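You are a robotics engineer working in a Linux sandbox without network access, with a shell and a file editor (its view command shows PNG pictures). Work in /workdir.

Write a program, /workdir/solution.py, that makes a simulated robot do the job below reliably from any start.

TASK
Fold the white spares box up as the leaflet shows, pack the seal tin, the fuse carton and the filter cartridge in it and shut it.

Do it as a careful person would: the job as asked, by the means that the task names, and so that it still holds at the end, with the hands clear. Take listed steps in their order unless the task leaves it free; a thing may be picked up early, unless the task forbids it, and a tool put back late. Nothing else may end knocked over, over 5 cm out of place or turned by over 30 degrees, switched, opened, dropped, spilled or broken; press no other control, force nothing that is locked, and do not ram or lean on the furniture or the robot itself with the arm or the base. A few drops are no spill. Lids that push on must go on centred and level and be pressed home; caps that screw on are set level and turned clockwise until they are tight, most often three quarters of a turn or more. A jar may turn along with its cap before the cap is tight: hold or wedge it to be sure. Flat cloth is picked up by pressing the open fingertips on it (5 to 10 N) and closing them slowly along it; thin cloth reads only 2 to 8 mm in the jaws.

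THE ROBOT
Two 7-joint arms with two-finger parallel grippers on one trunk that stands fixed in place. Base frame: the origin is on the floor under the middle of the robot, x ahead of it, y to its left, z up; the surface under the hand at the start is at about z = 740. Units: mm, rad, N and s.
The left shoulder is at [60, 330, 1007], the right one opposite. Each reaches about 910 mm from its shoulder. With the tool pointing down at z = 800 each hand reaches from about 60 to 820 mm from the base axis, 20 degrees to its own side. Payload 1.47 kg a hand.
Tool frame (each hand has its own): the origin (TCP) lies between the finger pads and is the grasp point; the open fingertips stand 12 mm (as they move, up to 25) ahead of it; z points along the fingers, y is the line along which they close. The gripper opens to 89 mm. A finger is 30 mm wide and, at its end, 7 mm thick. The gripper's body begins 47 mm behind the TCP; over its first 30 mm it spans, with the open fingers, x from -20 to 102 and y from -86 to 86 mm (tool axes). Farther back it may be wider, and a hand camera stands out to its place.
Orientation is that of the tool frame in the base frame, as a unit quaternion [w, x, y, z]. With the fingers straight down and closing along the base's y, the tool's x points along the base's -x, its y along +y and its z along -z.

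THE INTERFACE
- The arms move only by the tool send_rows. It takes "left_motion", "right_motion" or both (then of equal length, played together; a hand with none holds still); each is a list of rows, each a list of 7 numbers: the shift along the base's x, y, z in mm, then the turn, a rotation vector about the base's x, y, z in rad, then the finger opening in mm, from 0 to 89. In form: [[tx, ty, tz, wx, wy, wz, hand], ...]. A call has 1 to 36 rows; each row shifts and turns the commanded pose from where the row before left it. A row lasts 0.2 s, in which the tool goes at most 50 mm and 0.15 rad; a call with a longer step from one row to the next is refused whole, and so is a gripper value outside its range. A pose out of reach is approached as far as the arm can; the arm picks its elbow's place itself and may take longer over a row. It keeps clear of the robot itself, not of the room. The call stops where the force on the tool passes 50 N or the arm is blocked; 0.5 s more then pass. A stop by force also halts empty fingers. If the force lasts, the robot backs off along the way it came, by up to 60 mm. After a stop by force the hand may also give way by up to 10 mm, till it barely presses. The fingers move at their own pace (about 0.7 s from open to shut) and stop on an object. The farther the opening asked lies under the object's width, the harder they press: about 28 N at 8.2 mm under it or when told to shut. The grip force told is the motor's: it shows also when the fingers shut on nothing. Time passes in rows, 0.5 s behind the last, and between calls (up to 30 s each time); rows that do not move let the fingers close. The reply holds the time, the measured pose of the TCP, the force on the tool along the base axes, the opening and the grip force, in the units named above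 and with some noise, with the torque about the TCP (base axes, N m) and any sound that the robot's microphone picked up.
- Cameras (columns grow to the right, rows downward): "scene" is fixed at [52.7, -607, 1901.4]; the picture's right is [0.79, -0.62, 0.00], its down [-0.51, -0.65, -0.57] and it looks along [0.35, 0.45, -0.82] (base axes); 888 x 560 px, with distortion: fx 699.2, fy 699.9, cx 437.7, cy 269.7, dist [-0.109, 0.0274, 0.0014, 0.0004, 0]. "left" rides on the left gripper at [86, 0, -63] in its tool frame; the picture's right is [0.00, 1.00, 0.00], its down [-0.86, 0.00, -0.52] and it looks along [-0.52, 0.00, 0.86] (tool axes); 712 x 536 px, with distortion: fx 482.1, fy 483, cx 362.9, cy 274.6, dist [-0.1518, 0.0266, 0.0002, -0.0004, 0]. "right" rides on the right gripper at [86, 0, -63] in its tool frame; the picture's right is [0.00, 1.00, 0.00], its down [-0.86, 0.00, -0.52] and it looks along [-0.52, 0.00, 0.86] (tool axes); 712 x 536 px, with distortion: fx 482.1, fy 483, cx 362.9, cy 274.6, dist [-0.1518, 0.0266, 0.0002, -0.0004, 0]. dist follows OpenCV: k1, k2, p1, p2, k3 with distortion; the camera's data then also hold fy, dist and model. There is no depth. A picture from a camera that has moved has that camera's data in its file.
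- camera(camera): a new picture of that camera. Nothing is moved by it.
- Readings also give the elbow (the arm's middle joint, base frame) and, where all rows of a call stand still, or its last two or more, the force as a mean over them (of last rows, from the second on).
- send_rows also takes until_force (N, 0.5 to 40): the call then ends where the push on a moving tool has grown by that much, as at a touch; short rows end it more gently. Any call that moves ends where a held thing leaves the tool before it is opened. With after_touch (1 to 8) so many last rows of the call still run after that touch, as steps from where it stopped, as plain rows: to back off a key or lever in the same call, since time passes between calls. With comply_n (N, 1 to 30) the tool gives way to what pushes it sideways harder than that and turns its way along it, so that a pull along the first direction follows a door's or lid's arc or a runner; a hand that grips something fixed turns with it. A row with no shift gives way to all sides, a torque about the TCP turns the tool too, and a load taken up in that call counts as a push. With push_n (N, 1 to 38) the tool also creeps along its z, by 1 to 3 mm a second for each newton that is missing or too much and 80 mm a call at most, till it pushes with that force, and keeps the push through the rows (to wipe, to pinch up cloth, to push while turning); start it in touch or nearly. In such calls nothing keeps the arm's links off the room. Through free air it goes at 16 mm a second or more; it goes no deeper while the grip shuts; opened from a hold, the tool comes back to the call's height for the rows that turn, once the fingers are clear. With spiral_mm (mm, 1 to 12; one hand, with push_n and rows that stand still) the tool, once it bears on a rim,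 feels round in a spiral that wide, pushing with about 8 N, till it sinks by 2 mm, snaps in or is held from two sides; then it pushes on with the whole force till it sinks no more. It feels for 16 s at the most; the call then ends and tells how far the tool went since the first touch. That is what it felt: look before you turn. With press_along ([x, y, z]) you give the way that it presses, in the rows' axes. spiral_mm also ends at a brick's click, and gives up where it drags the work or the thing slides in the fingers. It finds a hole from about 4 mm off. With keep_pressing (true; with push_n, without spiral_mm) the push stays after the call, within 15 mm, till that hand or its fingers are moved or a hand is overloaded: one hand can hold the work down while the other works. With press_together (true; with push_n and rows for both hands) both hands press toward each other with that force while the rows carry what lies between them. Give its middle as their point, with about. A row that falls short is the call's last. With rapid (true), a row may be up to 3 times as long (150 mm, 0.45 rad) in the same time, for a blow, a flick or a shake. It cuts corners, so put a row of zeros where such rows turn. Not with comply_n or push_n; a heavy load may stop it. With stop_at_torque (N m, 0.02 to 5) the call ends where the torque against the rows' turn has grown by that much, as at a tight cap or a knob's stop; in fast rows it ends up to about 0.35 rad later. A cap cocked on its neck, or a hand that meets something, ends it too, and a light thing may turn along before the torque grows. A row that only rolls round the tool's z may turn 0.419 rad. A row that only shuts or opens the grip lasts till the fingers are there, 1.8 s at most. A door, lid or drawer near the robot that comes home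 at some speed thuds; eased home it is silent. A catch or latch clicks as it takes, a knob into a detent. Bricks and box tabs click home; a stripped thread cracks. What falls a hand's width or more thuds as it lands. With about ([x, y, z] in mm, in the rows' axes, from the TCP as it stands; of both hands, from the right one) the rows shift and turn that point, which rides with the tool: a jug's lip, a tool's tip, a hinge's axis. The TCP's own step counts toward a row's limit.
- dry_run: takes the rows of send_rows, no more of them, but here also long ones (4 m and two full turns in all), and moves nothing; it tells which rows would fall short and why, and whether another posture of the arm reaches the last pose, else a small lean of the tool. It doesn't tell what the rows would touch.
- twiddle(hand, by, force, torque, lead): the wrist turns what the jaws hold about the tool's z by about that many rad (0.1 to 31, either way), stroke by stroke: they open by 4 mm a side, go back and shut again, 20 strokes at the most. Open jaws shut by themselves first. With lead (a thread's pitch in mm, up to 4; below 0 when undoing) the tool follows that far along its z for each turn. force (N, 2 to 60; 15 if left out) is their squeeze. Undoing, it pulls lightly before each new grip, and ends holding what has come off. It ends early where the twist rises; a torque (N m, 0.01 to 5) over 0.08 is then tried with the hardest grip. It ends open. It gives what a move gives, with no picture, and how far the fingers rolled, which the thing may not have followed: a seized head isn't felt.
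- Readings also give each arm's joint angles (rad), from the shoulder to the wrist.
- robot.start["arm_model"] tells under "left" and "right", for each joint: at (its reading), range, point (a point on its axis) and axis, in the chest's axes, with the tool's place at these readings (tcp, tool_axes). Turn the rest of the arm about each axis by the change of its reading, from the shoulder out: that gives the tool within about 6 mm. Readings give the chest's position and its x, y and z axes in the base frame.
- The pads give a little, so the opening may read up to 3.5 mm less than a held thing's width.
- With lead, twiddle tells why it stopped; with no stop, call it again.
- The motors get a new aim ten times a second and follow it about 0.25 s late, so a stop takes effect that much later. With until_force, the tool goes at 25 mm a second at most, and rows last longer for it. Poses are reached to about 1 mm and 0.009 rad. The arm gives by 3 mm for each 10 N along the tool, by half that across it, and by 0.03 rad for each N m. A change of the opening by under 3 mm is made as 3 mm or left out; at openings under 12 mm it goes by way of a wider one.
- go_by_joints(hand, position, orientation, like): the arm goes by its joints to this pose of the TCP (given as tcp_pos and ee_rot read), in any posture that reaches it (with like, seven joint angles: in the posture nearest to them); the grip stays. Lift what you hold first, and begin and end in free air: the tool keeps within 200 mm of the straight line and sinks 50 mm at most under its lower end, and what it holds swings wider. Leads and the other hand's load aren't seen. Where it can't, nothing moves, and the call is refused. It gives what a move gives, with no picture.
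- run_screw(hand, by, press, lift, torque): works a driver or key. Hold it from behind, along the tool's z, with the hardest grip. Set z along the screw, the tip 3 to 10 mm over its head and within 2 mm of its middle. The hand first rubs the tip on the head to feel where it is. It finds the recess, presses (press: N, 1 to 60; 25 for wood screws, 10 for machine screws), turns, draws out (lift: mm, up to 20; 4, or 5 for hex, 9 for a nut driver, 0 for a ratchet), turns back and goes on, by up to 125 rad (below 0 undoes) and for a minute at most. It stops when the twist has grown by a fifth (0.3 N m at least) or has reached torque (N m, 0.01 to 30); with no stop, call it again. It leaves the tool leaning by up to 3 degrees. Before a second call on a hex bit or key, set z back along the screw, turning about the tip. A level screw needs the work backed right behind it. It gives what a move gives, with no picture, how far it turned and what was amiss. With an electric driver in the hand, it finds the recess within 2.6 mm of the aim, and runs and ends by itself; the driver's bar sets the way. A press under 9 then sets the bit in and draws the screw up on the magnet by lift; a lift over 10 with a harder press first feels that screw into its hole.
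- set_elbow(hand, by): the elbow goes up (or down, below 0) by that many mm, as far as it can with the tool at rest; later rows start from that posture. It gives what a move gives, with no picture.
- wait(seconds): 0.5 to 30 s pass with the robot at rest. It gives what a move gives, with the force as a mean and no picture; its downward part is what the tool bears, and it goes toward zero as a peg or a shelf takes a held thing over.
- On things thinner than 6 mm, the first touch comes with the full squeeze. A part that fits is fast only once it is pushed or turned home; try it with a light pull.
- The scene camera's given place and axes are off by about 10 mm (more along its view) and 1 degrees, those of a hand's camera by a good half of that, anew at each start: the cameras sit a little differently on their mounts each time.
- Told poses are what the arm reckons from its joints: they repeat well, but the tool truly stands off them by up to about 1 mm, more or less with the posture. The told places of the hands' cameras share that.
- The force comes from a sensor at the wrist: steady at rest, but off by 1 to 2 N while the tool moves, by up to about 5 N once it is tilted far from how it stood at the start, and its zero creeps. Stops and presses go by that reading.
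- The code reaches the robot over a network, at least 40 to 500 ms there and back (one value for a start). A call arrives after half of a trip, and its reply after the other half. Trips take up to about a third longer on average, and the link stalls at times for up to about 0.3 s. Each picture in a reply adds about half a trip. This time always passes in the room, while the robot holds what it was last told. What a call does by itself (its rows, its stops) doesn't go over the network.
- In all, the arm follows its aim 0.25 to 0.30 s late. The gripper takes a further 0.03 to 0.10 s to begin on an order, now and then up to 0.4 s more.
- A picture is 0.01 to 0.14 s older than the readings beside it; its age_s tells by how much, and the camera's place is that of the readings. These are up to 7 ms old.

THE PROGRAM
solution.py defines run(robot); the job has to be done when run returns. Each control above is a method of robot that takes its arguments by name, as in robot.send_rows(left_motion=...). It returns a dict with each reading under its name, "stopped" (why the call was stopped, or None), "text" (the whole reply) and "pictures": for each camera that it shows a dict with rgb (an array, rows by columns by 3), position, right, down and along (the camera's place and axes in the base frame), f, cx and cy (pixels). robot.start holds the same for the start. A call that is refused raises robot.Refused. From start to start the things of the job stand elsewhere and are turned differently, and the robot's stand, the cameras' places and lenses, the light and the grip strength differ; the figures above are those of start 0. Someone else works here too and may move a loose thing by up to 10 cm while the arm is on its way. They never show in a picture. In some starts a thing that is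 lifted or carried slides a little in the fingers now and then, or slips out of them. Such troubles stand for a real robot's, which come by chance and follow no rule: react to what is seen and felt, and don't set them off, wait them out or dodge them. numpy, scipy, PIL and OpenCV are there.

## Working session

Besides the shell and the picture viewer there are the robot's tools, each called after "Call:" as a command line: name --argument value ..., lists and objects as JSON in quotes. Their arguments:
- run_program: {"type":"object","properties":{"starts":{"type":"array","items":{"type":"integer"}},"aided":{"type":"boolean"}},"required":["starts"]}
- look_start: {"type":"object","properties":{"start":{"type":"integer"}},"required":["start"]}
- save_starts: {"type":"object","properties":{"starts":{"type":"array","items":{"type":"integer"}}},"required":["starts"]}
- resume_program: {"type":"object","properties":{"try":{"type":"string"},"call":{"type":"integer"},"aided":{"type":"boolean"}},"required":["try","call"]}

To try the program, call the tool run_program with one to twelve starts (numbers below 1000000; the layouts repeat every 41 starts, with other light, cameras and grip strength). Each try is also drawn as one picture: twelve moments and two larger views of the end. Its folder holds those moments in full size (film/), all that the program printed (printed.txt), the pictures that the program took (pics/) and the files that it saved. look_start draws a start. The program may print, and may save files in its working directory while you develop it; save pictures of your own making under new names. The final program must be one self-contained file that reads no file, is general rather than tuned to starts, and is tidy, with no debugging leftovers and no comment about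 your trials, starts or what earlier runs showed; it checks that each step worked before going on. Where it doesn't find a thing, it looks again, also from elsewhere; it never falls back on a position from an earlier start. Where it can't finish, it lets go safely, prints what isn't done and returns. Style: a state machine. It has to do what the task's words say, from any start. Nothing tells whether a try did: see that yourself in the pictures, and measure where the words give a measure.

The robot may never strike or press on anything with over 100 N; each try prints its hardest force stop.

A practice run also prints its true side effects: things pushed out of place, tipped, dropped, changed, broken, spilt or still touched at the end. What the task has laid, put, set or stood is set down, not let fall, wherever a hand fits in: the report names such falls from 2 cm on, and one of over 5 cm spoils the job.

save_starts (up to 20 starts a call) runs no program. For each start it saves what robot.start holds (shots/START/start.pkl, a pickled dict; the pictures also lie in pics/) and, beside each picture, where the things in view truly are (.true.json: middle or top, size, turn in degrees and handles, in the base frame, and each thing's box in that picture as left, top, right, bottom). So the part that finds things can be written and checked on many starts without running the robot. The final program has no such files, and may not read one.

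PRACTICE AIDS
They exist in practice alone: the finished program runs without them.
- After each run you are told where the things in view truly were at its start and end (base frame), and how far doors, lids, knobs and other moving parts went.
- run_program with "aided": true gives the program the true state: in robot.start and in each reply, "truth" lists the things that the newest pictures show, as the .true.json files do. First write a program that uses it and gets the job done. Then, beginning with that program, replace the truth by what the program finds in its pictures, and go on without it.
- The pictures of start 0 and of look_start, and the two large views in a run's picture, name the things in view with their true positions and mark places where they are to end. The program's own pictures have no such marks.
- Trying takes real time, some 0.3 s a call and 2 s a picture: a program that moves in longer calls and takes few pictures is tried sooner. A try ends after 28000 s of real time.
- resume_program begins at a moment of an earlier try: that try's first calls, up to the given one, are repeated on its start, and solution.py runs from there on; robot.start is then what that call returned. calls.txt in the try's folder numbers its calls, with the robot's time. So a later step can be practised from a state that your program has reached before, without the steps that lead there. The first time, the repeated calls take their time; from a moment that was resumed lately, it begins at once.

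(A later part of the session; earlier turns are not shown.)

```bash
cd /workdir && ls -la . src dev old && cat src/a_base.py
```

```text
.:
total 76
drwxr-xr-x 11 agent agent  4096 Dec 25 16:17 .
drwxr-xr-x 22 root  root   4096 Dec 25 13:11 ..
drwxr-xr-x  2 agent agent  4096 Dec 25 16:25 __pycache__
drwxr-xr-x  2 agent agent  4096 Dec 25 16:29 dev
drwxr-xr-x  2 agent agent  4096 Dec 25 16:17 old
drwxr-xr-x  2 agent agent  4096 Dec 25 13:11 pics
drwxr-xr-x 59 agent agent  4096 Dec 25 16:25 runs
drwxr-xr-x 32 agent agent  4096 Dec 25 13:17 shots
-rw-r--r--  1 agent agent 30345 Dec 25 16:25 solution.py
drwxr-xr-x  2 agent agent  4096 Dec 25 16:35 src
drwxr-xr-x  3 agent agent  4096 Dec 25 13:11 start0
drwxr-xr-x  2 agent agent  4096 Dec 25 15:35 tmp

dev:
total 128
drwxr-xr-x  2 agent agent  4096 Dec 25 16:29 .
drwxr-xr-x 11 agent agent  4096 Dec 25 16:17 ..
-rw-r--r--  1 agent agent  1251 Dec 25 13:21 cam.py
-rw-r--r--  1 agent agent   978 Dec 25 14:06 clear.py
-rw-r--r--  1 agent agent  1377 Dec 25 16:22 data.py
-rw-r--r--  1 agent agent   684 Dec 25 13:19 e1.py
-rw-r--r--  1 agent agent   816 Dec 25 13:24 e2.py
-rw-r--r--  1 agent agent  1417 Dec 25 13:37 e3.py
-rw-r--r--  1 agent agent  1322 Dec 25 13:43 e4.py
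-rw-r--r--  1 agent agent   809 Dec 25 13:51 e5.py
-rw-r--r--  1 agent agent   697 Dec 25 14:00 e6.py
-rw-r--r--  1 agent agent 18822 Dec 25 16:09 e7.py
-rw-r--r--  1 agent agent   872 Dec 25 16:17 g1.py
-rw-r--r--  1 agent agent  1671 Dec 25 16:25 g2.py
-rw-r--r--  1 agent agent  1772 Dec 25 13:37 geo.py
-rw-r--r--  1 agent agent  1735 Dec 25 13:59 layouts.py
-rw-r--r--  1 agent agent   550 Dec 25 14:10 lg.py
-rw-r--r--  1 agent agent  5864 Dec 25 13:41 lib.py
-rw-r--r--  1 agent agent   494 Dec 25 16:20 logs.py
-rw-r--r--  1 agent agent   604 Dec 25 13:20 m.py
-rwxr-xr-x  1 agent agent   128 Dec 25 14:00 mk.sh
-rw-r--r--  1 agent agent  1589 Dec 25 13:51 ops.py
-rw-r--r--  1 agent agent   397 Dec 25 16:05 r.py
-rw-r--r--  1 agent agent  1021 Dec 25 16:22 v1.py
-rw-r--r--  1 agent agent  1340 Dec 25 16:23 v2.py
-rw-r--r--  1 agent agent   939 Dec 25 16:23 v3.py
-rw-r--r--  1 agent agent   957 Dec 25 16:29 v4.py

old:
total 20
drwxr-xr-x  2 agent agent 4096 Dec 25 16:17 .
drwxr-xr-x 11 agent agent 4096 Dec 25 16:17 ..
-rw-r--r--  1 agent agent 7438 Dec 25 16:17 c_fold.py
-rw-r--r--  1 agent agent 2065 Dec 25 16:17 d_lid.py

src:
total 44
drwxr-xr-x  2 agent agent  4096 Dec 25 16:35 .
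drwxr-xr-x 11 agent agent  4096 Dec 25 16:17 ..
-rw-r--r--  1 agent agent 10422 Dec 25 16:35 a_base.py
-rw-r--r--  1 agent agent 11249 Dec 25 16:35 b_see.py
-rw-r--r--  1 agent agent  7314 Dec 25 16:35 c_room.py
-rw-r--r--  1 agent agent  1859 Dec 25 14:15 dbg.py
"""Folds the white spares box, packs the three spares into it and shuts it."""
import re
from collections import namedtuple

import cv2
import numpy as np
from scipy.ndimage import distance_transform_edt, gaussian_filter1d
from scipy.optimize import least_squares
from scipy.spatial import cKDTree
from scipy.spatial.transform import Rotation

# ---------------------------------------------------------------- geometry

X, Y, Z = np.eye(3)
TABLE = 740.0
HANDS = ('left', 'right')
OUTWARD = {'left': 1, 'right': -1}
SHOULDER = {hand: np.array([60, 330 * OUTWARD[hand], 1007]) for hand in HANDS}
STIFFNESS = 1.6                         # N/mm, of a fingertip in contact

Pose = namedtuple('Pose', 'p R g')      # TCP, tool axes, finger opening


class Trouble(Exception):
    """A step did not work."""


def vec(*v):
    return np.array(v, float)


def unit(v):
    v = np.asarray(v, float)
    return v / np.linalg.norm(v)


def sin(deg):
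    return np.sin(np.radians(deg))


def cos(deg):
    return np.cos(np.radians(deg))


def wrap(deg):
    return (deg + 180) % 360 - 180


def turn(axis, deg):
    return Rotation.from_rotvec(unit(axis) * np.radians(deg)).as_matrix()


def axes(z, x):
    """Axes with the given z, and x as near to the given one as can be."""
    z = unit(z)
    x = unit(x - z * (x @ z))
    return np.column_stack([x, np.cross(z, x), z])


def leaning(toward, deg):
    """Finger direction of a hand whose wrist leans over that way."""
    return -toward * sin(deg) - Z * cos(deg)


def tip_ahead(g):
    """How far the fingertips stand ahead of the TCP at this opening."""
    return float(np.interp(g, [0, 10, 30, 50, 70, 89], [24.6, 25, 24.9, 22.8, 19, 12.1]))


def tip_of(pose, finger=None):
    """Point between the fingertips, or the pad's tip of the finger on the side `finger`."""
    across = 0 if finger is None else np.sign(pose.R[:, 1] @ finger) * pose.g / 2
    return pose.p + pose.R @ vec(0, across, tip_ahead(pose.g))


def tip_at(point, R, g, finger=None):
    """The pose that brings tip_of to this point."""
    return Pose(point - tip_of(Pose(np.zeros(3), R, g), finger), R, g)


def moved(pose, by, g=None):
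    return Pose(pose.p + by, pose.R, pose.g if g is None else g)


def stretch(hand, pose):
    """Distance from shoulder to wrist that a pose takes; the arm has 649 mm."""
    arm = pose.p - 247 * pose.R[:, 2] - SHOULDER[hand]
    along = arm @ pose.R[:, 2]
    return np.hypot(along, np.sqrt(np.sum(arm * arm, axis=-1) - along ** 2) - 76)


class Place:
    """Where a thing lies. For the box: the middle of its base, A toward the lid, L to the left of that."""

    def __init__(self, x, y, deg):
        self.o, self.deg = vec(x, y, TABLE), deg
        self.R = turn(Z, deg)
        self.A, self.L = self.R[:, 0], self.R[:, 1]

    def at(self, a, l, z=0):
        return self.o + self.R @ vec(a, l, z)

    def world(self, points):
        return self.o + points @ self.R.T

    def local(self, points):
        return (points - self.o) @ self.R


# ---------------------------------------------------------------- arms

class Arms:
    """Moves the hands along lists of poses and keeps what they were last told."""

    def __init__(self, robot):
        self.robot = robot
        self.read = dict(robot.start)
        self.aim, self.strain, self.heard = {}, {}, ''
        for hand in HANDS:
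            self.aim[hand] = self.pose(hand)._replace(g=min(89.0, self.width(hand)))

    def pose(self, hand):
        w, x, y, z = self.read[hand + '_ee_rot']
        return Pose(vec(*self.read[hand + '_tcp_pos']), Rotation.from_quat([x, y, z, w]).as_matrix(),
                    self.width(hand))

    def width(self, hand):
        return self.read[hand + '_width']

    def force(self, hand):
        return vec(*self.read[hand + '_wrist_force'])

    def sync(self, hand):
        self.aim[hand] = self.pose(hand)._replace(g=self.aim[hand].g)

    def note(self, reply):
        self.read.update(reply)
        self.heard += str(reply.get('heard', ''))
        for hand in HANDS:
            if any(key.startswith(hand + ' hand out of reach') for key in reply):
                raise Trouble('the %s hand cannot reach there' % hand)
        return reply

    def wait(self, seconds):
        self.note(self.robot.wait(seconds=seconds))

    def settle(self, hand, pose):
        """Goes to the pose with the elbow up and the wrist in the middle of its range."""
        x, y, z, w = Rotation.from_matrix(pose.R).as_quat().tolist()
        self.note(self.robot.go_by_joints(hand=hand, position=pose.p.tolist(), orientation=[w, x, y, z],
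                                          like=[0.2, -0.5, 0.0, 2.2, -0.1, 0.9, 0.3]))
        self.sync(hand)

    def _stations(self, paths, step, swing):
        """The poses after each row, with equally many for both hands."""
        legs = max(len(path) for path in paths.values())
        paths = {h: [self.aim[h], *path] + [path[-1]] * (legs - len(path)) for h, path in paths.items()}
        out = {h: [] for h in paths}
        for i in range(legs):
            spin = {h: Rotation.from_matrix(p[i + 1].R @ p[i].R.T).as_rotvec() for h, p in paths.items()}
            rows = max(max(np.linalg.norm(p[i + 1].p - p[i].p) / step, np.linalg.norm(spin[h]) / swing)
                       for h, p in paths.items())
            rows = max(1, int(np.ceil(rows - 1e-6)))
            for h, p in paths.items():
                a, b = p[i], p[i + 1]
                for t in np.arange(1, rows + 1) / rows:
                    R = Rotation.from_rotvec(spin[h] * t).as_matrix() @ a.R
                    out[h].append(Pose(a.p + (b.p - a.p) * t, R, a.g + (b.g - a.g) * t))
        return out

    @staticmethod
    def _rows(start, stations):
        return [[float(v) for v in (*(b.p - a.p), *Rotation.from_matrix(b.R @ a.R.T).as_rotvec(), b.g)]
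                for a, b in zip([start, *stations], stations)]

    def send(self, paths, step=40, swing=0.14, rest=0, **options):
        """Plays the paths ({hand: poses}); gives the reason of a stop and what was left undone."""
        todo = self._stations(paths, step, swing)
        todo = {h: s + s[-1:] * rest for h, s in todo.items()}
        while any(todo.values()):
            rows = {h + '_motion': self._rows(self.aim[h], s[:36]) for h, s in todo.items()}
            why = self.note(self.robot.send_rows(**rows, **options))['stopped']
            if why:
                row = re.search(r'row (\d+)', why)
                done = int(row.group(1)) - 1 if row else 0
                for h, s in todo.items():
                    self.aim[h] = s[min(done, len(s) - 1)]
                    if "on the row's line" in why:
                        way = s[-1].p - s[0].p
                        way = way / max(np.linalg.norm(way), 1e-6)
                        self.aim[h] = moved(self.aim[h], way * ((self.pose(h).p - self.aim[h].p) @ way))
                    else:
                        self.sync(h)
                return why, {h: s[done:] for h, s in todo.items()}
            for h, s in todo.items():
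                self.aim[h] = s[:36][-1]
            todo = {h: s[36:] for h, s in todo.items()}
        return None, todo

    def follow(self, paths, **options):
        """Plays the paths to their end; a flap that slips off the fingers is no reason to stop."""
        for _ in range(6):
            why, paths = self.send(paths, **options)
            if why is None:
                return
            if 'left the tool' not in why:
                break
        raise Trouble('the arm was stopped ' + why)

    def go(self, hand, *path, **options):
        self.follow({hand: list(path)}, **options)

    def shift(self, hand, by, g=None, **options):
        self.go(hand, moved(self.aim[hand], by, g), **options)

    def touch(self, hand, way, reach, force=2.0, step=0.8):
        """Creeps along `way` until something is felt; tells whether it was."""
        why, _ = self.send({hand: [moved(self.aim[hand], way * reach)]}, step=step, until_force=force)
        return why is not None

    def press(self, hand, force):
        """Presses straight down, and keeps on pressing until this hand is moved."""
        free, ease = self.force(hand), np.zeros(3)
        self.strain[hand] = -Z * force / STIFFNESS
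        for rows in (4, 3, 2):
            self.note(self.robot.send_rows(
                **{hand + '_motion': [[*(ease / rows).tolist(), 0, 0, 0, float(self.aim[hand].g)]] * rows},
                push_n=force, keep_pressing=True, press_along=[0.0, 0.0, -1.0]))
            self.strain[hand] += ease
            sideways = (self.force(hand) - free) * vec(1, 1, 0)
            if np.linalg.norm(sideways) < 2:
                break
            ease = sideways / STIFFNESS
        self.sync(hand)

    def release(self, *hands):
        """Takes presses back the way they were built up, so that nothing is dragged along."""
        paths = {h: [moved(self.aim[h], Z * 8 - self.strain.pop(h))] for h in hands if h in self.strain}
        if paths:
            self.follow(paths, step=12)
        for hand in paths:
            self.sync(hand)

    @staticmethod
    def heading(hand, R):
        """Which way the camera side points, counted without a jump over the wrist's whole range."""
        upright = Rotation.align_vectors([-Z], [R[:, 2]])[0].apply(R[:, 0])
        shift = 25 * OUTWARD[hand]
        return wrap(np.degrees(np.arctan2(upright[1], upright[0])) + shift) - shift

    def route(self, hand, goal, over):
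        """Up to the height `over`, across, and down to the goal."""
        start = self.aim[hand]
        a, b = (moved(p, Z * max(0, TABLE + over - tip_of(p)[2])) for p in (start, goal))
        first, last = self.heading(hand, a.R), self.heading(hand, b.R)
        path = [a]
        for t in (0.25, 0.5, 0.75):
            z = unit(a.R[:, 2] * (1 - t) + b.R[:, 2] * t)
            level = axes(-Z, turn(Z, first + (last - first) * t) @ X)
            R = Rotation.align_vectors([z], [-Z])[0].as_matrix() @ level
            path.append(Pose(a.p + (b.p - a.p) * t, R, a.g + (b.g - a.g) * t))
        return path + [b, goal]

    def travel(self, goals, over=90):
        """Takes the hands ({hand: pose}) through free air."""
        self.release(*goals)
        self.follow({h: self.route(h, goal, over) for h, goal in goals.items()}, step=48, swing=0.145)
        for hand in goals:
            self.sync(hand)
```

```bash
cd /workdir && cat src/b_see.py
```

```text
# ---------------------------------------------------------------- the box and the spares

CARD, RIM = 3.0, 51.5                   # thickness of the card, height of the walls

# One half of the box's outline, part by part: its height, and its corners as (a, l).
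HALF_OUTLINE = {
    'front': (CARD, [(-171.5, 0), (-171.5, 26), (-174.5, 28), (-174.5, 60), (-171.5, 62), (-171.5, 75), (-124.5, 78)]),
    'sides': (CARD, [(-121.6, 84), (-121.6, 119), (-103, 129), (-65, 129), (-63, 131), (63, 131), (65, 129),
                     (101.5, 129), (120.4, 119), (120.4, 84)]),
    'lid': (CARD, [(124, 84), (132, 94.5), (143, 103.7), (155, 111.2), (169, 118.5), (214.5, 118.5), (230.7, 77),
                   (235, 75), (240, 71), (279.6, 59.7), (279.6, 0)]),
    'rim': (RIM, [(-68, 0), (-68, 76), (-63, 83), (55, 83)]),
}
FLAT = ('front', 'sides', 'lid')


def outline(parts, pitch=5):
    """Points along the outline of these parts, and the outward normals there."""
    points, normals = [], []
    for height, corners in map(HALF_OUTLINE.get, parts):
        corners = [vec(a, l, height) for a, l in corners]
        for p, q in zip(corners, corners[1:]):
            length, way = np.linalg.norm(q - p), unit(q - p)
            for s in np.arange(4, length - 3.9, pitch):
                for mirror in (vec(1, 1, 1), vec(1, -1, 1)):
                    points.append((p + way * s) * mirror)
                    normals.append(np.cross(Z, way) * mirror)
    return np.array(points), np.array(normals)


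def patch(a0, a1, l0, l1, z=0, pitch=15):
    """Points that cover a level rectangle, its border included."""
    a, l = (np.linspace(u, v, int(np.ceil(abs(v - u) / pitch)) + 1) for u, v in ((a0, a1), (l0, l1)))
    return np.array([(u, v, z) for u in a for v in l])


def circle(radius, z=0, count=36):
    return np.array([(radius * cos(t), radius * sin(t), z) for t in np.arange(count) * 360 / count])


# width: across the grip; body: points of its footprint; face: the corners of its coloured part;
# colour: a test of (log red/green, log blue/green); spot: its place in the box.
Spare = namedtuple('Spare', 'width round body face colour spot')
SPARES = {
    'seal tin': Spare(50, True, circle(25), circle(22.5, 20), lambda r, b: b - r > 0.3, (-14, 33)),
    'fuse carton': Spare(56, False, patch(-28, 28, -18, 18, pitch=5),
                         np.vstack([patch(-28, 28, -18, 18, z, 60) for z in (0, 20)]),
                         lambda r, b: (b < -0.45) & (abs(r - 0.1) < 0.17), (34, 0)),
    'filter cartridge': Spare(44, True, circle(22), circle(22, 20), lambda r, b: (r < -0.25) & (b < -0.05), (-14, -36)),
}


# ---------------------------------------------------------------- seeing

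WOOD = vec(0.085, 0, -0.185)            # tint of the table top
CAMERA, CAMERA_TILT = vec(86, 0, -63), 31


def tint(rgb):
    """Log of each colour against the green, which light and shade leave alone."""
    level = np.log(rgb + 20)
    return level - level[..., 1:2]


def warmth(rgb):
    """About 0 on the white card and 1 on the wood."""
    t = tint(rgb)
    return (t[..., 0] - t[..., 2]) / (WOOD[0] - WOOD[2])


def wooden(rgb):
    return (abs(warmth(rgb) - 1.1) < 0.55) & (abs(tint(rgb)[..., 0] - WOOD[0]) < 0.08) & (rgb[..., 1] > 55)


def looking(eye, target, heading=0):
    """The pose that has the hand's camera at `eye`, looking at `target`."""
    R = axes(target - eye, turn(Z, heading) @ X) @ turn(Y, CAMERA_TILT)
    return Pose(eye - R @ CAMERA, R, 89)


def looking_down(x, y, height, heading=0, tilt=0):
    """The same, for a camera over (x, y) that looks down and by `tilt` back under its hand."""
    eye = vec(x, y, TABLE + height)
    return looking(eye, eye + leaning(turn(Z, heading) @ X, tilt), heading)


def grid(middle, half, pitch):
    """A square of level points; rows run along x and columns along y."""
    steps = np.arange(-half, half + 1e-6, pitch)
    return middle + X * steps[:, None, None] + Y * steps[None, :, None]


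class Lens:
    """What has been learnt about a hand's camera: how it sits on its mount, and its colour cast."""

    def __init__(self):
        self.fix, self.gain = np.zeros(6), None


class View:
    """A picture of a hand's camera. The first one of a lens has to show mostly table."""

    def __init__(self, picture, lens):
        self.lens = lens
        self.focal, self.centre = vec(picture['f'], picture['fy']), vec(picture['cx'], picture['cy'])
        self.dist = vec(*picture['dist'])
        self.told = vec(*picture['position']), axes(picture['along'], vec(*picture['right']))
        rgb = np.asarray(picture['rgb'], np.float32)
        if lens.gain is None:
            upper = cv2.blur(rgb, (5, 5))[:len(rgb) * 2 // 3].reshape(-1, 3)
            warm = warmth(upper)
            low, high = np.percentile(warm, [60, 85])
            lens.gain = np.exp(WOOD - np.median(tint(upper[(warm >= low) & (warm <= high)]), axis=0))
        self.rgb = np.maximum((rgb + 20) * lens.gain - 20, 0).astype(np.float32)

    def camera(self, fix=None):
        fix = self.lens.fix if fix is None else fix
        p, R = self.told
        return p + R @ fix[:3], R @ Rotation.from_rotvec(fix[3:]).as_matrix()

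    def sights(self, points):
        """The ways to these points, in the camera's axes."""
        p, R = self.camera()
        local = (points - p) @ R
        return local / np.maximum(local[..., 2:], 1e-3)

    def colours(self, points):
        """The colours in which these points show; not a number where the picture ends."""
        x, y, _ = np.moveaxis(np.clip(self.sights(points), -2, 2), -1, 0)
        k1, k2, p1, p2, k3 = self.dist
        r2 = x * x + y * y
        radial = 1 + r2 * (k1 + r2 * (k2 + r2 * k3))
        u = self.focal[0] * (x * radial + 2 * p1 * x * y + p2 * (r2 + 2 * x * x)) + self.centre[0]
        v = self.focal[1] * (y * radial + 2 * p2 * x * y + p1 * (r2 + 2 * y * y)) + self.centre[1]
        u[r2 > 1.7] = -9
        u, v = (w.reshape(len(w), -1).astype(np.float32) for w in (u, v))
        return cv2.remap(self.rgb, u, v, cv2.INTER_LINEAR, borderValue=(np.nan,) * 3).reshape(points.shape)

    def edges(self, box, points, normals, reach):
        """Which points of an outline have an edge from card to wood within `reach`, and the sights to it."""
        steps = np.arange(-reach - 3, reach + 3.1, 0.5)
        across = normals[:, None, None] * steps[:, None, None]
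        along = np.cross(Z, normals)[:, None, None] * np.arange(-2, 3)[:, None]
        rgb = self.colours(box.world(points[:, None, None] + across + along)).mean(axis=2)
        warm, blue = warmth(rgb), rgb[..., 2]
        drop = np.nan_to_num(-gaussian_filter1d(blue, 1.5, axis=1, order=1, truncate=2.7)[:, 6:-6])
        card = (warm[:, :-12] < 0.4) & (blue[:, :-12] > 0.4 * np.median(self.rgb[::8, ::8, 2]))
        best = np.argmax(drop * (card & (warm[:, 12:] > 0.55)), axis=1)
        found = np.flatnonzero((best > 0) & (best < drop.shape[1] - 1))
        before, peak, after = (drop[found, best[found] + i] for i in (-1, 0, 1))
        between = np.clip((before - after) / (2 * (before - 2 * peak + after) - 1e-9), -1, 1)
        offset = steps[6:][best[found]] + 0.5 * between
        return found, self.sights(box.world(points[found] + normals[found] * offset[:, None]))

    def spares(self, spare, middle, half, floor=0):
        """All patches near `middle` that have this spare's colour and shape, as (misfit, place)."""
        pitch = 1 if half < 200 else 2
        level = grid(vec(*middle[:2], TABLE + floor + 20), half, pitch)
        red, _, blue = np.moveaxis(tint(self.colours(level)), -1, 0)
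        mask = spare.colour(red, blue).astype(np.uint8)
        for operation, size in ((cv2.MORPH_CLOSE, 3), (cv2.MORPH_OPEN, 3)):
            mask = cv2.morphologyEx(mask, operation, np.ones((size, size), np.uint8))
        eye, ways = self.camera()[0], circle(1)
        for contour in cv2.findContours(mask, cv2.RETR_EXTERNAL, cv2.CHAIN_APPROX_SIMPLE)[0]:
            if not 700 < cv2.contourArea(cv2.convexHull(contour)) * pitch ** 2 < 4500:
                continue
            rim = level[contour[:, 0, 1], contour[:, 0, 0]]
            extent, centre = (rim @ ways.T).max(axis=0) + pitch / 2, rim.mean(axis=0)
            for deg in [0] if spare.round else range(0, 180, 2):
                rays = Place(*centre[:2], deg).world(spare.face) + Z * floor - eye
                gap = extent - ((eye + rays * (centre[2] - eye[2]) / rays[:, 2:]) @ ways.T).max(axis=0)
                shift = 2 * gap @ ways / len(ways)
                yield np.sqrt(np.mean((gap - ways @ shift) ** 2)), Place(*(centre + shift)[:2], deg)


def bare(views, points):
    """The share of these points behind which some view shows the table."""
    return np.mean(np.any([wooden(view.colours(points)) for view in views], axis=0))


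def match_box(views, parts, middle, half, turns):
    """The place where card inside the outline and wood outside it fit best, to some 5 mm."""
    pitch, margin = 4, 300
    points, normals = outline(parts)
    level = grid(middle + Z * points[0, 2], half + margin, pitch)
    wood = sum(np.nan_to_num(warmth(view.colours(level)).clip(0, 1) - 0.5) for view in views).astype(np.float32)
    best = -np.inf, None
    for deg in turns:
        stamp = np.zeros((2 * margin // pitch + 1,) * 2, np.float32)
        for depth in (-12, -8, -4, 4, 8, 12):
            cells = np.rint(((points + normals * depth) @ turn(Z, deg).T + margin) / pitch).astype(int)
            np.add.at(stamp, (cells[:, 0], cells[:, 1]), np.sign(depth))
        _, score, _, (col, row) = cv2.minMaxLoc(cv2.matchTemplate(wood, stamp, cv2.TM_CCORR))
        if score > best[0]:
            best = score, Place(middle[0] - half + row * pitch, middle[1] - half + col * pitch, wrap(deg))
    return best[1]


def fit_box(views, parts, box, reaches=(10, 5, 3), lenses=()):
    """Fits the place, and the mounts of `lenses`, to the edges. Also gives the share of the outline that fits."""
    points, normals = outline(parts)

    def misfits(x):
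        fixes = {lens: x[3 + 6 * i:9 + 6 * i] for i, lens in enumerate(lenses)}
        gaps = []
        for view, (found, sights) in zip(views, edges):
            p, R = view.camera(fixes.get(view.lens))
            rays = sights @ R.T
            hits = p + rays * (TABLE + points[found, 2:] - p[2]) / rays[:, 2:]
            gaps.append(np.sum((Place(*x[:3]).local(hits) - points[found]) * normals[found], axis=1))
        return np.concatenate(gaps)

    x = np.concatenate([[*box.o[:2], box.deg], *(lens.fix for lens in lenses)])
    prior = np.concatenate([x[:3], np.zeros(len(x) - 3)])
    spread = np.concatenate([[30, 30, 10], *([3, 3, 5, 0.007, 0.007, 0.007] for _ in lenses)])
    for reach in reaches:
        edges = [view.edges(Place(*x[:3]), points, normals, reach) for view in views]
        x = least_squares(lambda x: np.concatenate([misfits(x), (x - prior) / spread]), x, x_scale=spread,
                          loss='soft_l1', f_scale=0.7).x
        for i, lens in enumerate(lenses):
            lens.fix = x[3 + 6 * i:9 + 6 * i]
    fitting = np.concatenate([found for found, _ in edges])[abs(misfits(x)) < 2]
    return Place(x[0], x[1], wrap(x[2])), len(set(fitting)) / len(points)
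```

```bash
cd /workdir && cat src/c_room.py; cat src/dbg.py; cat dev/mk.sh
```

```text
# ---------------------------------------------------------------- room on the table

# What the box and the fingers take up at the table's level, and what the hands take up above it.
BLANK = outline(FLAT, 14)[0]
TRAY = np.vstack([outline(['lid'], 14)[0], outline(['rim'], 14)[0]])
LID_ROOM = [patch(120, 225, -120, 120), patch(225, 280, -72, 72)]
FOLD_LOW = np.vstack([patch(-195, -120, -80, 80), patch(-135, 135, -142, 142), patch(-25, 25, -160, 160), *LID_ROOM])
FOLD_HIGH = patch(-200, 220, -240, 240, pitch=25)
SHUT_LOW = np.vstack([patch(-90, 120, -90, 90), patch(165, 215, -148, 148), patch(280, 305, -25, 25), *LID_ROOM])
SHUT_HIGH = np.vstack([patch(-250, 300, -190, 190, pitch=25), patch(300, 400, -110, 110, pitch=25)])
PIVOT = vec(52, 0, 0)                   # the middle of the blank


def spread(points, places):
    """Where the points of a thing lie for each (x, y, deg) of an array of places."""
    x, y, deg = np.moveaxis(np.asarray(places, float)[..., None], -2, 0)
    a, l = points[:, 0], points[:, 1]
    return np.stack([x + a * cos(deg) - l * sin(deg), y + a * sin(deg) + l * cos(deg)], axis=-1)


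def numbers(place):
    return vec(*place.o[:2], place.deg)


def gap(points, others):
    """The least distance, seen from above, between two sets of points."""
    return cKDTree(others[:, :2]).query(points[..., :2])[0].min(axis=-1)


def beyond(value, limit):
    return np.maximum(value - limit, 0)


def in_way(points, spares, margin=8):
    """For each spare, whether it lies among the points."""
    return np.array([np.linalg.norm(points - place.o[:2], axis=-1).min(axis=-1)
                     < np.linalg.norm(SPARES[name].body, axis=1).max() + margin for name, place in spares.items()])


class Room:
    """A map of the table top, which tells how far it is to the things that have to be left alone."""

    PITCH = 4

    def __init__(self, views, box):
        self.level = grid(vec(560, 0, TABLE), 720, self.PITCH)
        self.open = np.any([wooden(view.colours(self.level)) for view in views], axis=0)
        self.edge = self.level[np.argmax(self.open.sum(axis=1) * self.PITCH > 250), 0, 0]
        half = [vec(a, l, 0) for part in FLAT for a, l in HALF_OUTLINE[part][1]]
        corners = self.cells(box.world(np.vstack([half, half[::-1] * vec(1, -1, 1)])))
        blank = cv2.fillPoly(np.zeros(self.open.shape, np.uint8), [corners[:, ::-1].astype(np.int32)], 1)
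        self.open |= cv2.dilate(blank, np.ones((3, 3), np.uint8)) > 0
        self.to_any = self.to_tall = None

    def cells(self, points):
        return np.rint((points[..., :2] - self.level[0, 0, :2]) / self.PITCH).astype(int).clip(0, len(self.level) - 1)

    def read(self, chart, points):
        cells = self.cells(points)
        return chart[cells[..., 0], cells[..., 1]]

    def on_table(self, place):
        return np.mean(self.read(self.open, place.world(circle(45)))) > 0.4

    def measure(self, spares):
        """Sorts what else stands on the table: small things are taken to be low, all others to be tall."""
        ahead = self.level[..., 0]
        free = self.open | ((ahead > 185) & (ahead < self.edge + 12))
        for place in spares.values():
            free |= np.linalg.norm(self.level - place.o, axis=-1) < 42
        _, labels, stats, _ = cv2.connectedComponentsWithStats((~free).astype(np.uint8))
        area = stats[labels, cv2.CC_STAT_AREA] * self.PITCH ** 2 * ~free
        self.to_any, self.to_tall = (
            self.PITCH * (distance_transform_edt(area <= least) - distance_transform_edt(area > least))
            for least in (500, 3500))

    def crowding(self, low, high=None, margin=14):
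        """A cost that grows as low points come near anything, and high points near tall things."""
        cost = beyond(margin, self.read(self.to_any, low).min(axis=-1)) ** 2
        return cost if high is None else cost + beyond(0, self.read(self.to_tall, high).min(axis=-1)) ** 2 / 25

    def _choose(self, box, ideal, low, high, poses, spares, slack):
        """The best place near `ideal` for a piece of work; the present one, if it is not much worse."""
        places = np.array([numbers(box), *((x, y, ideal[2]) for x in self.edge + np.arange(90, 260, 10)
                                           for y in range(-200, 300, 10))])
        taken = spread(low, places)
        cost = self.crowding(taken, spread(high, places)) + 6 * in_way(taken, spares).sum(axis=0)
        cost += np.sum((wrap(places - ideal)[:, 2:] / 3) ** 2, axis=1)
        cost += np.sum(((places - ideal)[:, :2] / (25, 60)) ** 2, axis=1)
        cost += beyond(self.edge + 15 - low[:, 0].min() * cos(ideal[2]) * 0.66 + 90 * sin(ideal[2]), places[:, 0]) ** 2 / 4
        for hand, pose in poses(Place(0, 0, ideal[2])):
            cost += beyond(stretch(hand, moved(pose, places * (1, 1, 0))), 600) ** 2 / 40
        return box if cost[0] < cost.min() + slack else Place(*places[np.argmin(cost)])

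    def place_to_fold(self, box, spares):
        ideal = vec(max(self.edge + 170, 440), np.clip(box.o[1], 40, 140), 0)
        return self._choose(box, ideal, FOLD_LOW, FOLD_HIGH, fold_poses, spares, 12)

    def place_to_shut(self, box):
        return self._choose(box, vec(455, 20, 90), SHUT_LOW, SHUT_HIGH, shut_poses, {}, 6)

    def way(self, start, goal, shape, spares):
        """Places that lead a shape to the goal: straight there, or by way of a spot where it turns."""
        first, last = (vec(*place.world(PIVOT)[:2], place.deg) for place in (start, goal))
        last[2] = first[2] + wrap(last[2] - first[2])
        ends = [last] if abs(last[2] - first[2]) < 120 else [last, last - Z * 360 * np.sign(last[2] - first[2])]
        spots = patch(self.edge + 100, self.edge + 280, last[1] - 180, last[1] + 120, pitch=20)[:, :2]
        corners = np.array([np.linspace(first, last, 4)] + [[first, (*spot, first[2]), (*spot, end[2]), end]
                                                            for end in ends for spot in spots])
        legs = [np.linspace(corners[:, i], corners[:, i + 1], count + 1, axis=1)[:, 1:]
                for i, count in enumerate((10, 30, 10))]
        ways = np.concatenate([corners[:, :1], *legs], axis=1)
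        length = np.linalg.norm(np.diff(ways, axis=1) * (1, 1, 2), axis=-1).sum(axis=1)
        ways[..., :2] = spread(-PIVOT[None], ways)[..., 0, :]
        taken = spread(shape, ways)
        cost = (self.crowding(taken) + beyond(self.edge + 85, ways[..., 0]) ** 2).mean(axis=1) * 5 + length / 25
        cost += 6 * in_way(taken.reshape(len(ways), -1, 2), spares).sum(axis=0)
        return [Place(*place) for place in ways[np.argmin(cost)]]

    def spot_aside(self, name, spares, needed):
        """The nearest place for a spare where it is out of the way and easy to take again."""
        spots = patch(self.edge + 50, self.edge + 380, -600, 100, pitch=10)[:, None, :2]
        others = np.array([place.o for other, place in spares.items() if other != name])
        cost = self.crowding(spots, margin=90) + beyond(60, gap(spots, needed)) ** 2 + beyond(95, gap(spots, others)) ** 2
        cost += beyond(np.linalg.norm(spots[:, 0] - SHOULDER['right'][:2], axis=1), 620) ** 2
        cost += np.linalg.norm(spots[:, 0] - spares[name].o[:2], axis=1) / 10
        return Place(*spots[np.argmin(cost), 0], spares[name].deg)

# ---- development aids
_calls=[0]; _prev=[]
def spy(robot):
    class S:
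        start=robot.start; Refused=robot.Refused
        def __getattr__(s,n):
            f=getattr(robot,n)
            def g(**kw):
                r=f(**kw); _calls[0]+=1
                import pickle
                with open('log.pkl','ab') as fh: pickle.dump((_calls[0],n,kw,{k:v for k,v in r.items() if k not in('pictures','text')}),fh)
                if 'truth' in r: S.truth=r['truth']
                for l in r.get('text','').split('\n'):
                    if re.search('sound|heard|click|thud|crack',l): print('   SOUND',_calls[0],l[:100])
                if r.get('stopped') and 'as much as was asked' not in r['stopped']: print('   STOP',_calls[0],r['stopped'][:90])
                return r
            return g
    S.truth=robot.start.get('truth',[]); global SPY; SPY=S
    return S()
def truth(): return {t['name']:t for t in SPY.truth}
def true_place():
    t=truth()['white spares box']; return Place(t['centre'][0],t['centre'][1],wrap(t['yaw']+90))
def ang():
    T=truth()
    s=' '.join('%s=%.0f'%(''.join(w[0] for w in n.split()[3:]).upper() if len(n.split())>4 else n.split()[3],t['now']) for n,t in sorted(T.items()) if 'now' in t and abs(t['now'])>=1)
    b=T.get('white spares box')
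    return s+(' @%.0f,%.0f,%.0f'%(*b['centre'][:2],wrap(b['yaw']+90))+(' TILT%s'%b['tilt'] if b['tilt'] else '') if b else '')
def show(arms,tag,hands=HANDS,box=None):
    s='%s #%d t%.0f'%(tag,_calls[0],arms.read['time_s'])
    for h in ([hands] if isinstance(hands,str) else hands):
        R=box.R if box else np.eye(3)
        f=lambda v:','.join('%.1f'%x for x in v)
        s+=' |%s e=%s f=%s w=%.1f'%(h[0],f((arms.pose(h).p-arms.aim[h].p)@R),f(arms.force(h)@R),arms.width(h))
    a=ang().split(); print(s,'|',' '.join(w for w in a if w not in _prev)); _prev[:]=a
#!/bin/bash
cd /workdir; cat src/a_base.py src/dbg.py $(ls src/[b-d]_*.py) "$@" > solution.py; python -m py_compile solution.py
```

```bash
cd /workdir && cat old/c_fold.py old/d_lid.py
```

```text
# ---------------------------------------------------------------- folding

Flap = namedtuple('Flap', 'hinge out length')    # a point under the crease, the way out, crease to edge
MID = 1.5                                        # height of the creases over the table


def hand_on(box, side):
    return 'left' if side * box.L[1] > 0 else 'right'


def far(box):
    return box.A * np.sign(box.A[0])


def pad_pose(flap, camera, out, z, lean, g, finger=1):
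    """The tip of the outer (or, with -1, the inner) pad at this place beside a flap's crease."""
    R = axes(leaning(flap.out, lean), camera)
    return tip_at(flap.hinge + flap.out * out + Z * z, R, g, flap.out * finger)


def over_edge(flap, camera):
    return pad_pose(flap, camera, flap.length + 5, 25, 5, 45)


def over_hold(point, toward, lean, camera, g):
    return tip_at(point + Z * 25, axes(leaning(toward, lean), camera), g)


def hold(arms, hand, above, force=26):
    arms.go(hand, moved(above, -Z * 13), step=12)
    arms.press(hand, force)
    show(arms,'hold',hand)


def bear_on(arms, hand, way, push, free):
    """Moves on along `way` until the finger pushes with about that force."""
    for _ in range(4):
        felt = (free - arms.force(hand)) @ way
        if abs(felt - push) < 1.2:
            return
        arms.shift(hand, way * np.clip((push - felt) / STIFFNESS, -4, 5), step=2)


def roll_up(arms, hand, flap, camera, top=50):
    """Takes the pad, and by friction the edge that it bears on, up round the flap's crease."""
    start = tip_of(arms.aim[hand], flap.out) - flap.hinge
    radius, floor, g = start @ flap.out, start[2], arms.aim[hand].g
    show(arms,'edge r%.1f z%.1f'%(radius,floor),hand)
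    arms.go(hand, *(pad_pose(flap, camera, radius * cos(t), floor + radius * sin(t), 5 + t / 4, g)
                    for t in np.arange(5, top + 1, 5)), step=6)
    show(arms,'lifted',hand)
    return floor


def lift_flap(arms, hand, flap, camera, push):
    """Lays a pad against the edge of a flap that lies flat, and rolls it up."""
    arms.go(hand, pad_pose(flap, camera, flap.length + 5, 4, 5, 45), step=12)
    free = arms.force(hand)
    arms.touch(hand, -Z, 7)
    arms.shift(hand, -flap.out * (5 + push / STIFFNESS), step=2.5)
    bear_on(arms, hand, -flap.out, push, free)
    return roll_up(arms, hand, flap, camera), free


def fold_over(arms, hand, flap, camera, top, g=45):
    """Lets a lifted flap sink back, gets under its edge and pushes it round to the angle `top`."""
    r = flap.length
    arms.go(hand, pad_pose(flap, camera, r * cos(50) + 10, r * sin(50) + 6, 15, g),
            pad_pose(flap, camera, r + 8, 30, 10, g), pad_pose(flap, camera, r + 6, 3.5, 10, g), step=14)
    show(arms,'sunk',hand)
    def pushing(t):
        lean = np.interp(t, [40, 90, 150], [10, 18, 28])
        under = np.interp(t, [20, 80, 110, 150], [11, 14, 13, 6])
        if t > 90 - lean:
            out, z = (r - under) * cos(t), (r - under) * sin(t)
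        else:
            out, z = r * cos(t) - under * sin(lean), r * sin(t) - under * cos(lean)
        return pad_pose(flap, camera, out + MID * sin(t), max(3.5, MID + z - MID * cos(t)), lean,
                        np.interp(t, [90, 130], [g, 14]))

    arms.go(hand, *map(pushing, np.arange(10, min(top, 140) + 1, 10)), step=8)
    if top > 140:
        arms.go(hand, pushing(top), step=2)
    show(arms,'over',hand)


def let_go(arms, hand, flap, camera):
    arms.go(hand, pad_pose(flap, camera, -22, flap.length - 14, 25, 20), pad_pose(flap, camera, 2, flap.length - 5, 20, 45),
            pad_pose(flap, camera, 22, flap.length + 8, 20, 45), step=12)
    show(arms,'free',hand)


def ear_pose(box, side, end, along, inward, back=0):
    """The inner pad's tip beside an ear's crease, with the outer finger just outside the side wall."""
    out = box.L * side
    g = max(12, (inward + 7) / cos(22))
    point = box.at(end * (63 + along), side * (81.5 - inward), max(8, 3.5 + g * sin(22)))
    R = axes(leaning(out, 22), far(box))
    return tip_at(point - R[:, 2] * back, R, g, -out)


def over_ear(box, side, end):
    return ear_pose(box, side, end, 56, -36, 65)


def fold_ear(arms, hand, box, side, end):
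    """Sweeps an ear round with the inner finger, while the outer one backs the side wall."""
    arms.go(hand, ear_pose(box, side, end, 56, -36, 2), step=15)
    path = [(56, -10), (54, 6), (47, 20), (37, 30), (22, 37), (0, 37), (-22, 31), (-38, 23)]
    arms.go(hand, *(ear_pose(box, side, end, *p) for p in path[:3]), step=9)
    show(arms,'ear0',hand,box)
    arms.go(hand, *(ear_pose(box, side, end, *p) for p in path[3:]), step=9)
    show(arms,'ear',hand,box)
    path = [(-38, 34), (-20, 40), (-20, 40, 55)]
    arms.go(hand, *(ear_pose(box, side, end, *p) for p in path), step=14)
    show(arms,'earfree',hand,box)


def straighten(arms, hand, box, side):
    wall = Flap(box.at(0, side * 81.5), box.L * side, 49.5)
    path = [(30, 60), (24, 35), (0, 35), (20, 38), (24, 70)]
    arms.go(hand, *(pad_pose(wall, far(box), *p, 20, 30) for p in path), step=15)
    show(arms,'straight',hand,box)


def raise_front(arms, hand, box, camera):
    wall = Flap(box.at(-66.5, 0), -box.A, 58)
    flap = Flap(box.at(-118, 0), -box.A, 52.5)
    floor, free = lift_flap(arms, hand, flap, camera, 8)
    fold_over(arms, hand, flap, camera, 110)
    arms.go(hand, pad_pose(wall, camera, 63, 34, 8, 65), pad_pose(wall, camera, 63, 5, 5, 65), step=9)
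    arms.go(hand, pad_pose(wall, camera, 63, floor + 0.3, 5, 65), step=2)
    show(arms,'flap up',hand,box)
    arms.shift(hand, box.A * 9, step=2.5)
    bear_on(arms, hand, box.A, 9, free)
    roll_up(arms, hand, wall, camera)
    fold_over(arms, hand, wall, camera, 90, 65)
    arms.go(hand, pad_pose(wall, camera, 45, 45, 20, 65), pad_pose(wall, camera, 60, 100, 20, 65), step=15)
    show(arms,'front free',hand,box)


def ears_pose(box, z, g):
    return tip_at(box.at(68, 0, z), axes(leaning(box.A, 15), box.A), g)


def hold_sides(arms, hand, box):
    """Presses both back ears down, which stands the sides upright and levels the front ears."""
    arms.go(hand, ears_pose(box, 60, 89), step=12)
    arms.go(hand, ears_pose(box, 55, 86), ears_pose(box, 49.5, 70), step=1.5)
    show(arms,'on ears',hand,box)
    arms.press(hand, 13)
    show(arms,'ears held',hand,box)


def roll_front(arms, hand, box, camera):
    wall = Flap(box.at(-66.5, 0), -box.A, 58)

    def inner(out, z, lean, g):
        return pad_pose(wall, camera, out, z, lean, g, -1)

    def round_crease(t, r):
        out, z = -8 - r * cos(t) - 1.5 * sin(t), 53 - r * sin(t) + 1.5 * cos(t)
        lean = np.interp(t, [0, 30, 65], [30, 22, 0])
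        return inner(out, z, lean, (2.5 - out) / cos(lean))

    arms.go(hand, inner(66, 112, 25, 60), inner(66, 74, 25, 60), step=25)
    arms.go(hand, *(inner(*p, 28, 62) for p in [(48, 74), (24, 78), (0, 78), (-25, 75), (-44, 68)]), step=7)
    show(arms,'push',hand,box)
    for w in ([(-10, 43), (0, 43)], [(10, 42.5), (20, 42)], [(30, 41), (40, 40)], [(50, 39), (60, 38)], [(70, 37)], [(80, 36)]):
        arms.go(hand, *(round_crease(*p) for p in w), step=5)
        show(arms,'push%s'%(w[-1],),hand,box)
    arms.robot.camera(camera=hand)
    arms.go(hand, inner(-4.5, 18, 0, 0), step=3, rest=3)
    show(arms,'squeezed',hand,box)
    arms.robot.camera(camera=hand)
    arms.go(hand, inner(-14, 18, 0, 20), rest=2)
    show(arms,'open',hand,box)
    arms.robot.camera(camera=hand)


# ---------------------------------------------------------------- the lid

def on_front_wall(box, z, g):
    return tip_at(box.at(-62.5, 0, z), axes(-Z, -box.L), g)


def pinch_front(arms, hand, box):
    arms.go(hand, on_front_wall(box, 31, 32), step=12)
    arms.go(hand, on_front_wall(box, 31, 0), rest=3)
    show(arms,'pinch',hand,box)


def unpinch(arms, hand):
    arms.shift(hand, 0 * Z, 32, rest=1)
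    arms.shift(hand, Z * 40, step=20)


def far_side(box):
    return box.L * np.sign(box.L[0])


def on_wing(box, side, t, g, back=0):
    """The hand round a wing of the lid, when lid and back wall have swung up together by t degrees."""
    swing = turn(-box.L, t)
    R = swing @ axes(leaning(box.A, 45), box.A)
    point = box.at(66.5, 0, MID) + swing @ (box.A * 108 + box.L * side * 75 + Z * 21)
    return tip_at(point - R[:, 2] * back, R, 3)._replace(g=g)


def stick(box, a, z, lean, g=0):
    """The leading edge of the finger that faces the front wall, at this place."""
    R = axes(leaning(box.A, lean), far_side(box))
    return tip_at(box.at(a, 0, z) + R[:, 1] * np.sign(R[:, 1] @ box.A) * 7, R, g, -box.A)


def behind_lid(box, t, r, g=0):
    """A fingertip on the outside of the lid, r from its crease, when it has swung by t degrees."""
    wall = min(t, 90)
    lean = np.interp(t, [50, 90], [45, 35])
    a = 66.5 + 51 * cos(wall) + r * cos(t) + MID * sin(t)
    z = MID + 51 * sin(wall) + r * sin(t) - MID * cos(t)
    if t + lean < 90:
        under = 119.5 - r
        a, z = a + under * (cos(t) - sin(lean)), z + under * (sin(t) - cos(lean))
    return stick(box, a, z, lean, g)


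def astride_lid(box, t):
    """One finger on the lid, the other one backing the back wall."""
    return behind_lid(box, t, np.interp(t, [147, 155], [56, 62.3]) / sin(max(t, 142) - 90), 70)


def thumb(box, a, z, lean, edge=1):
    """Fingers before the front wall, with the inner (or, with -1, outer) edge of their tips at this place."""
    R = axes(leaning(-box.A, lean), -box.A)
    return tip_at(box.at(a, 0, z) + R[:, 0] * 15 * edge, R, 40)
```

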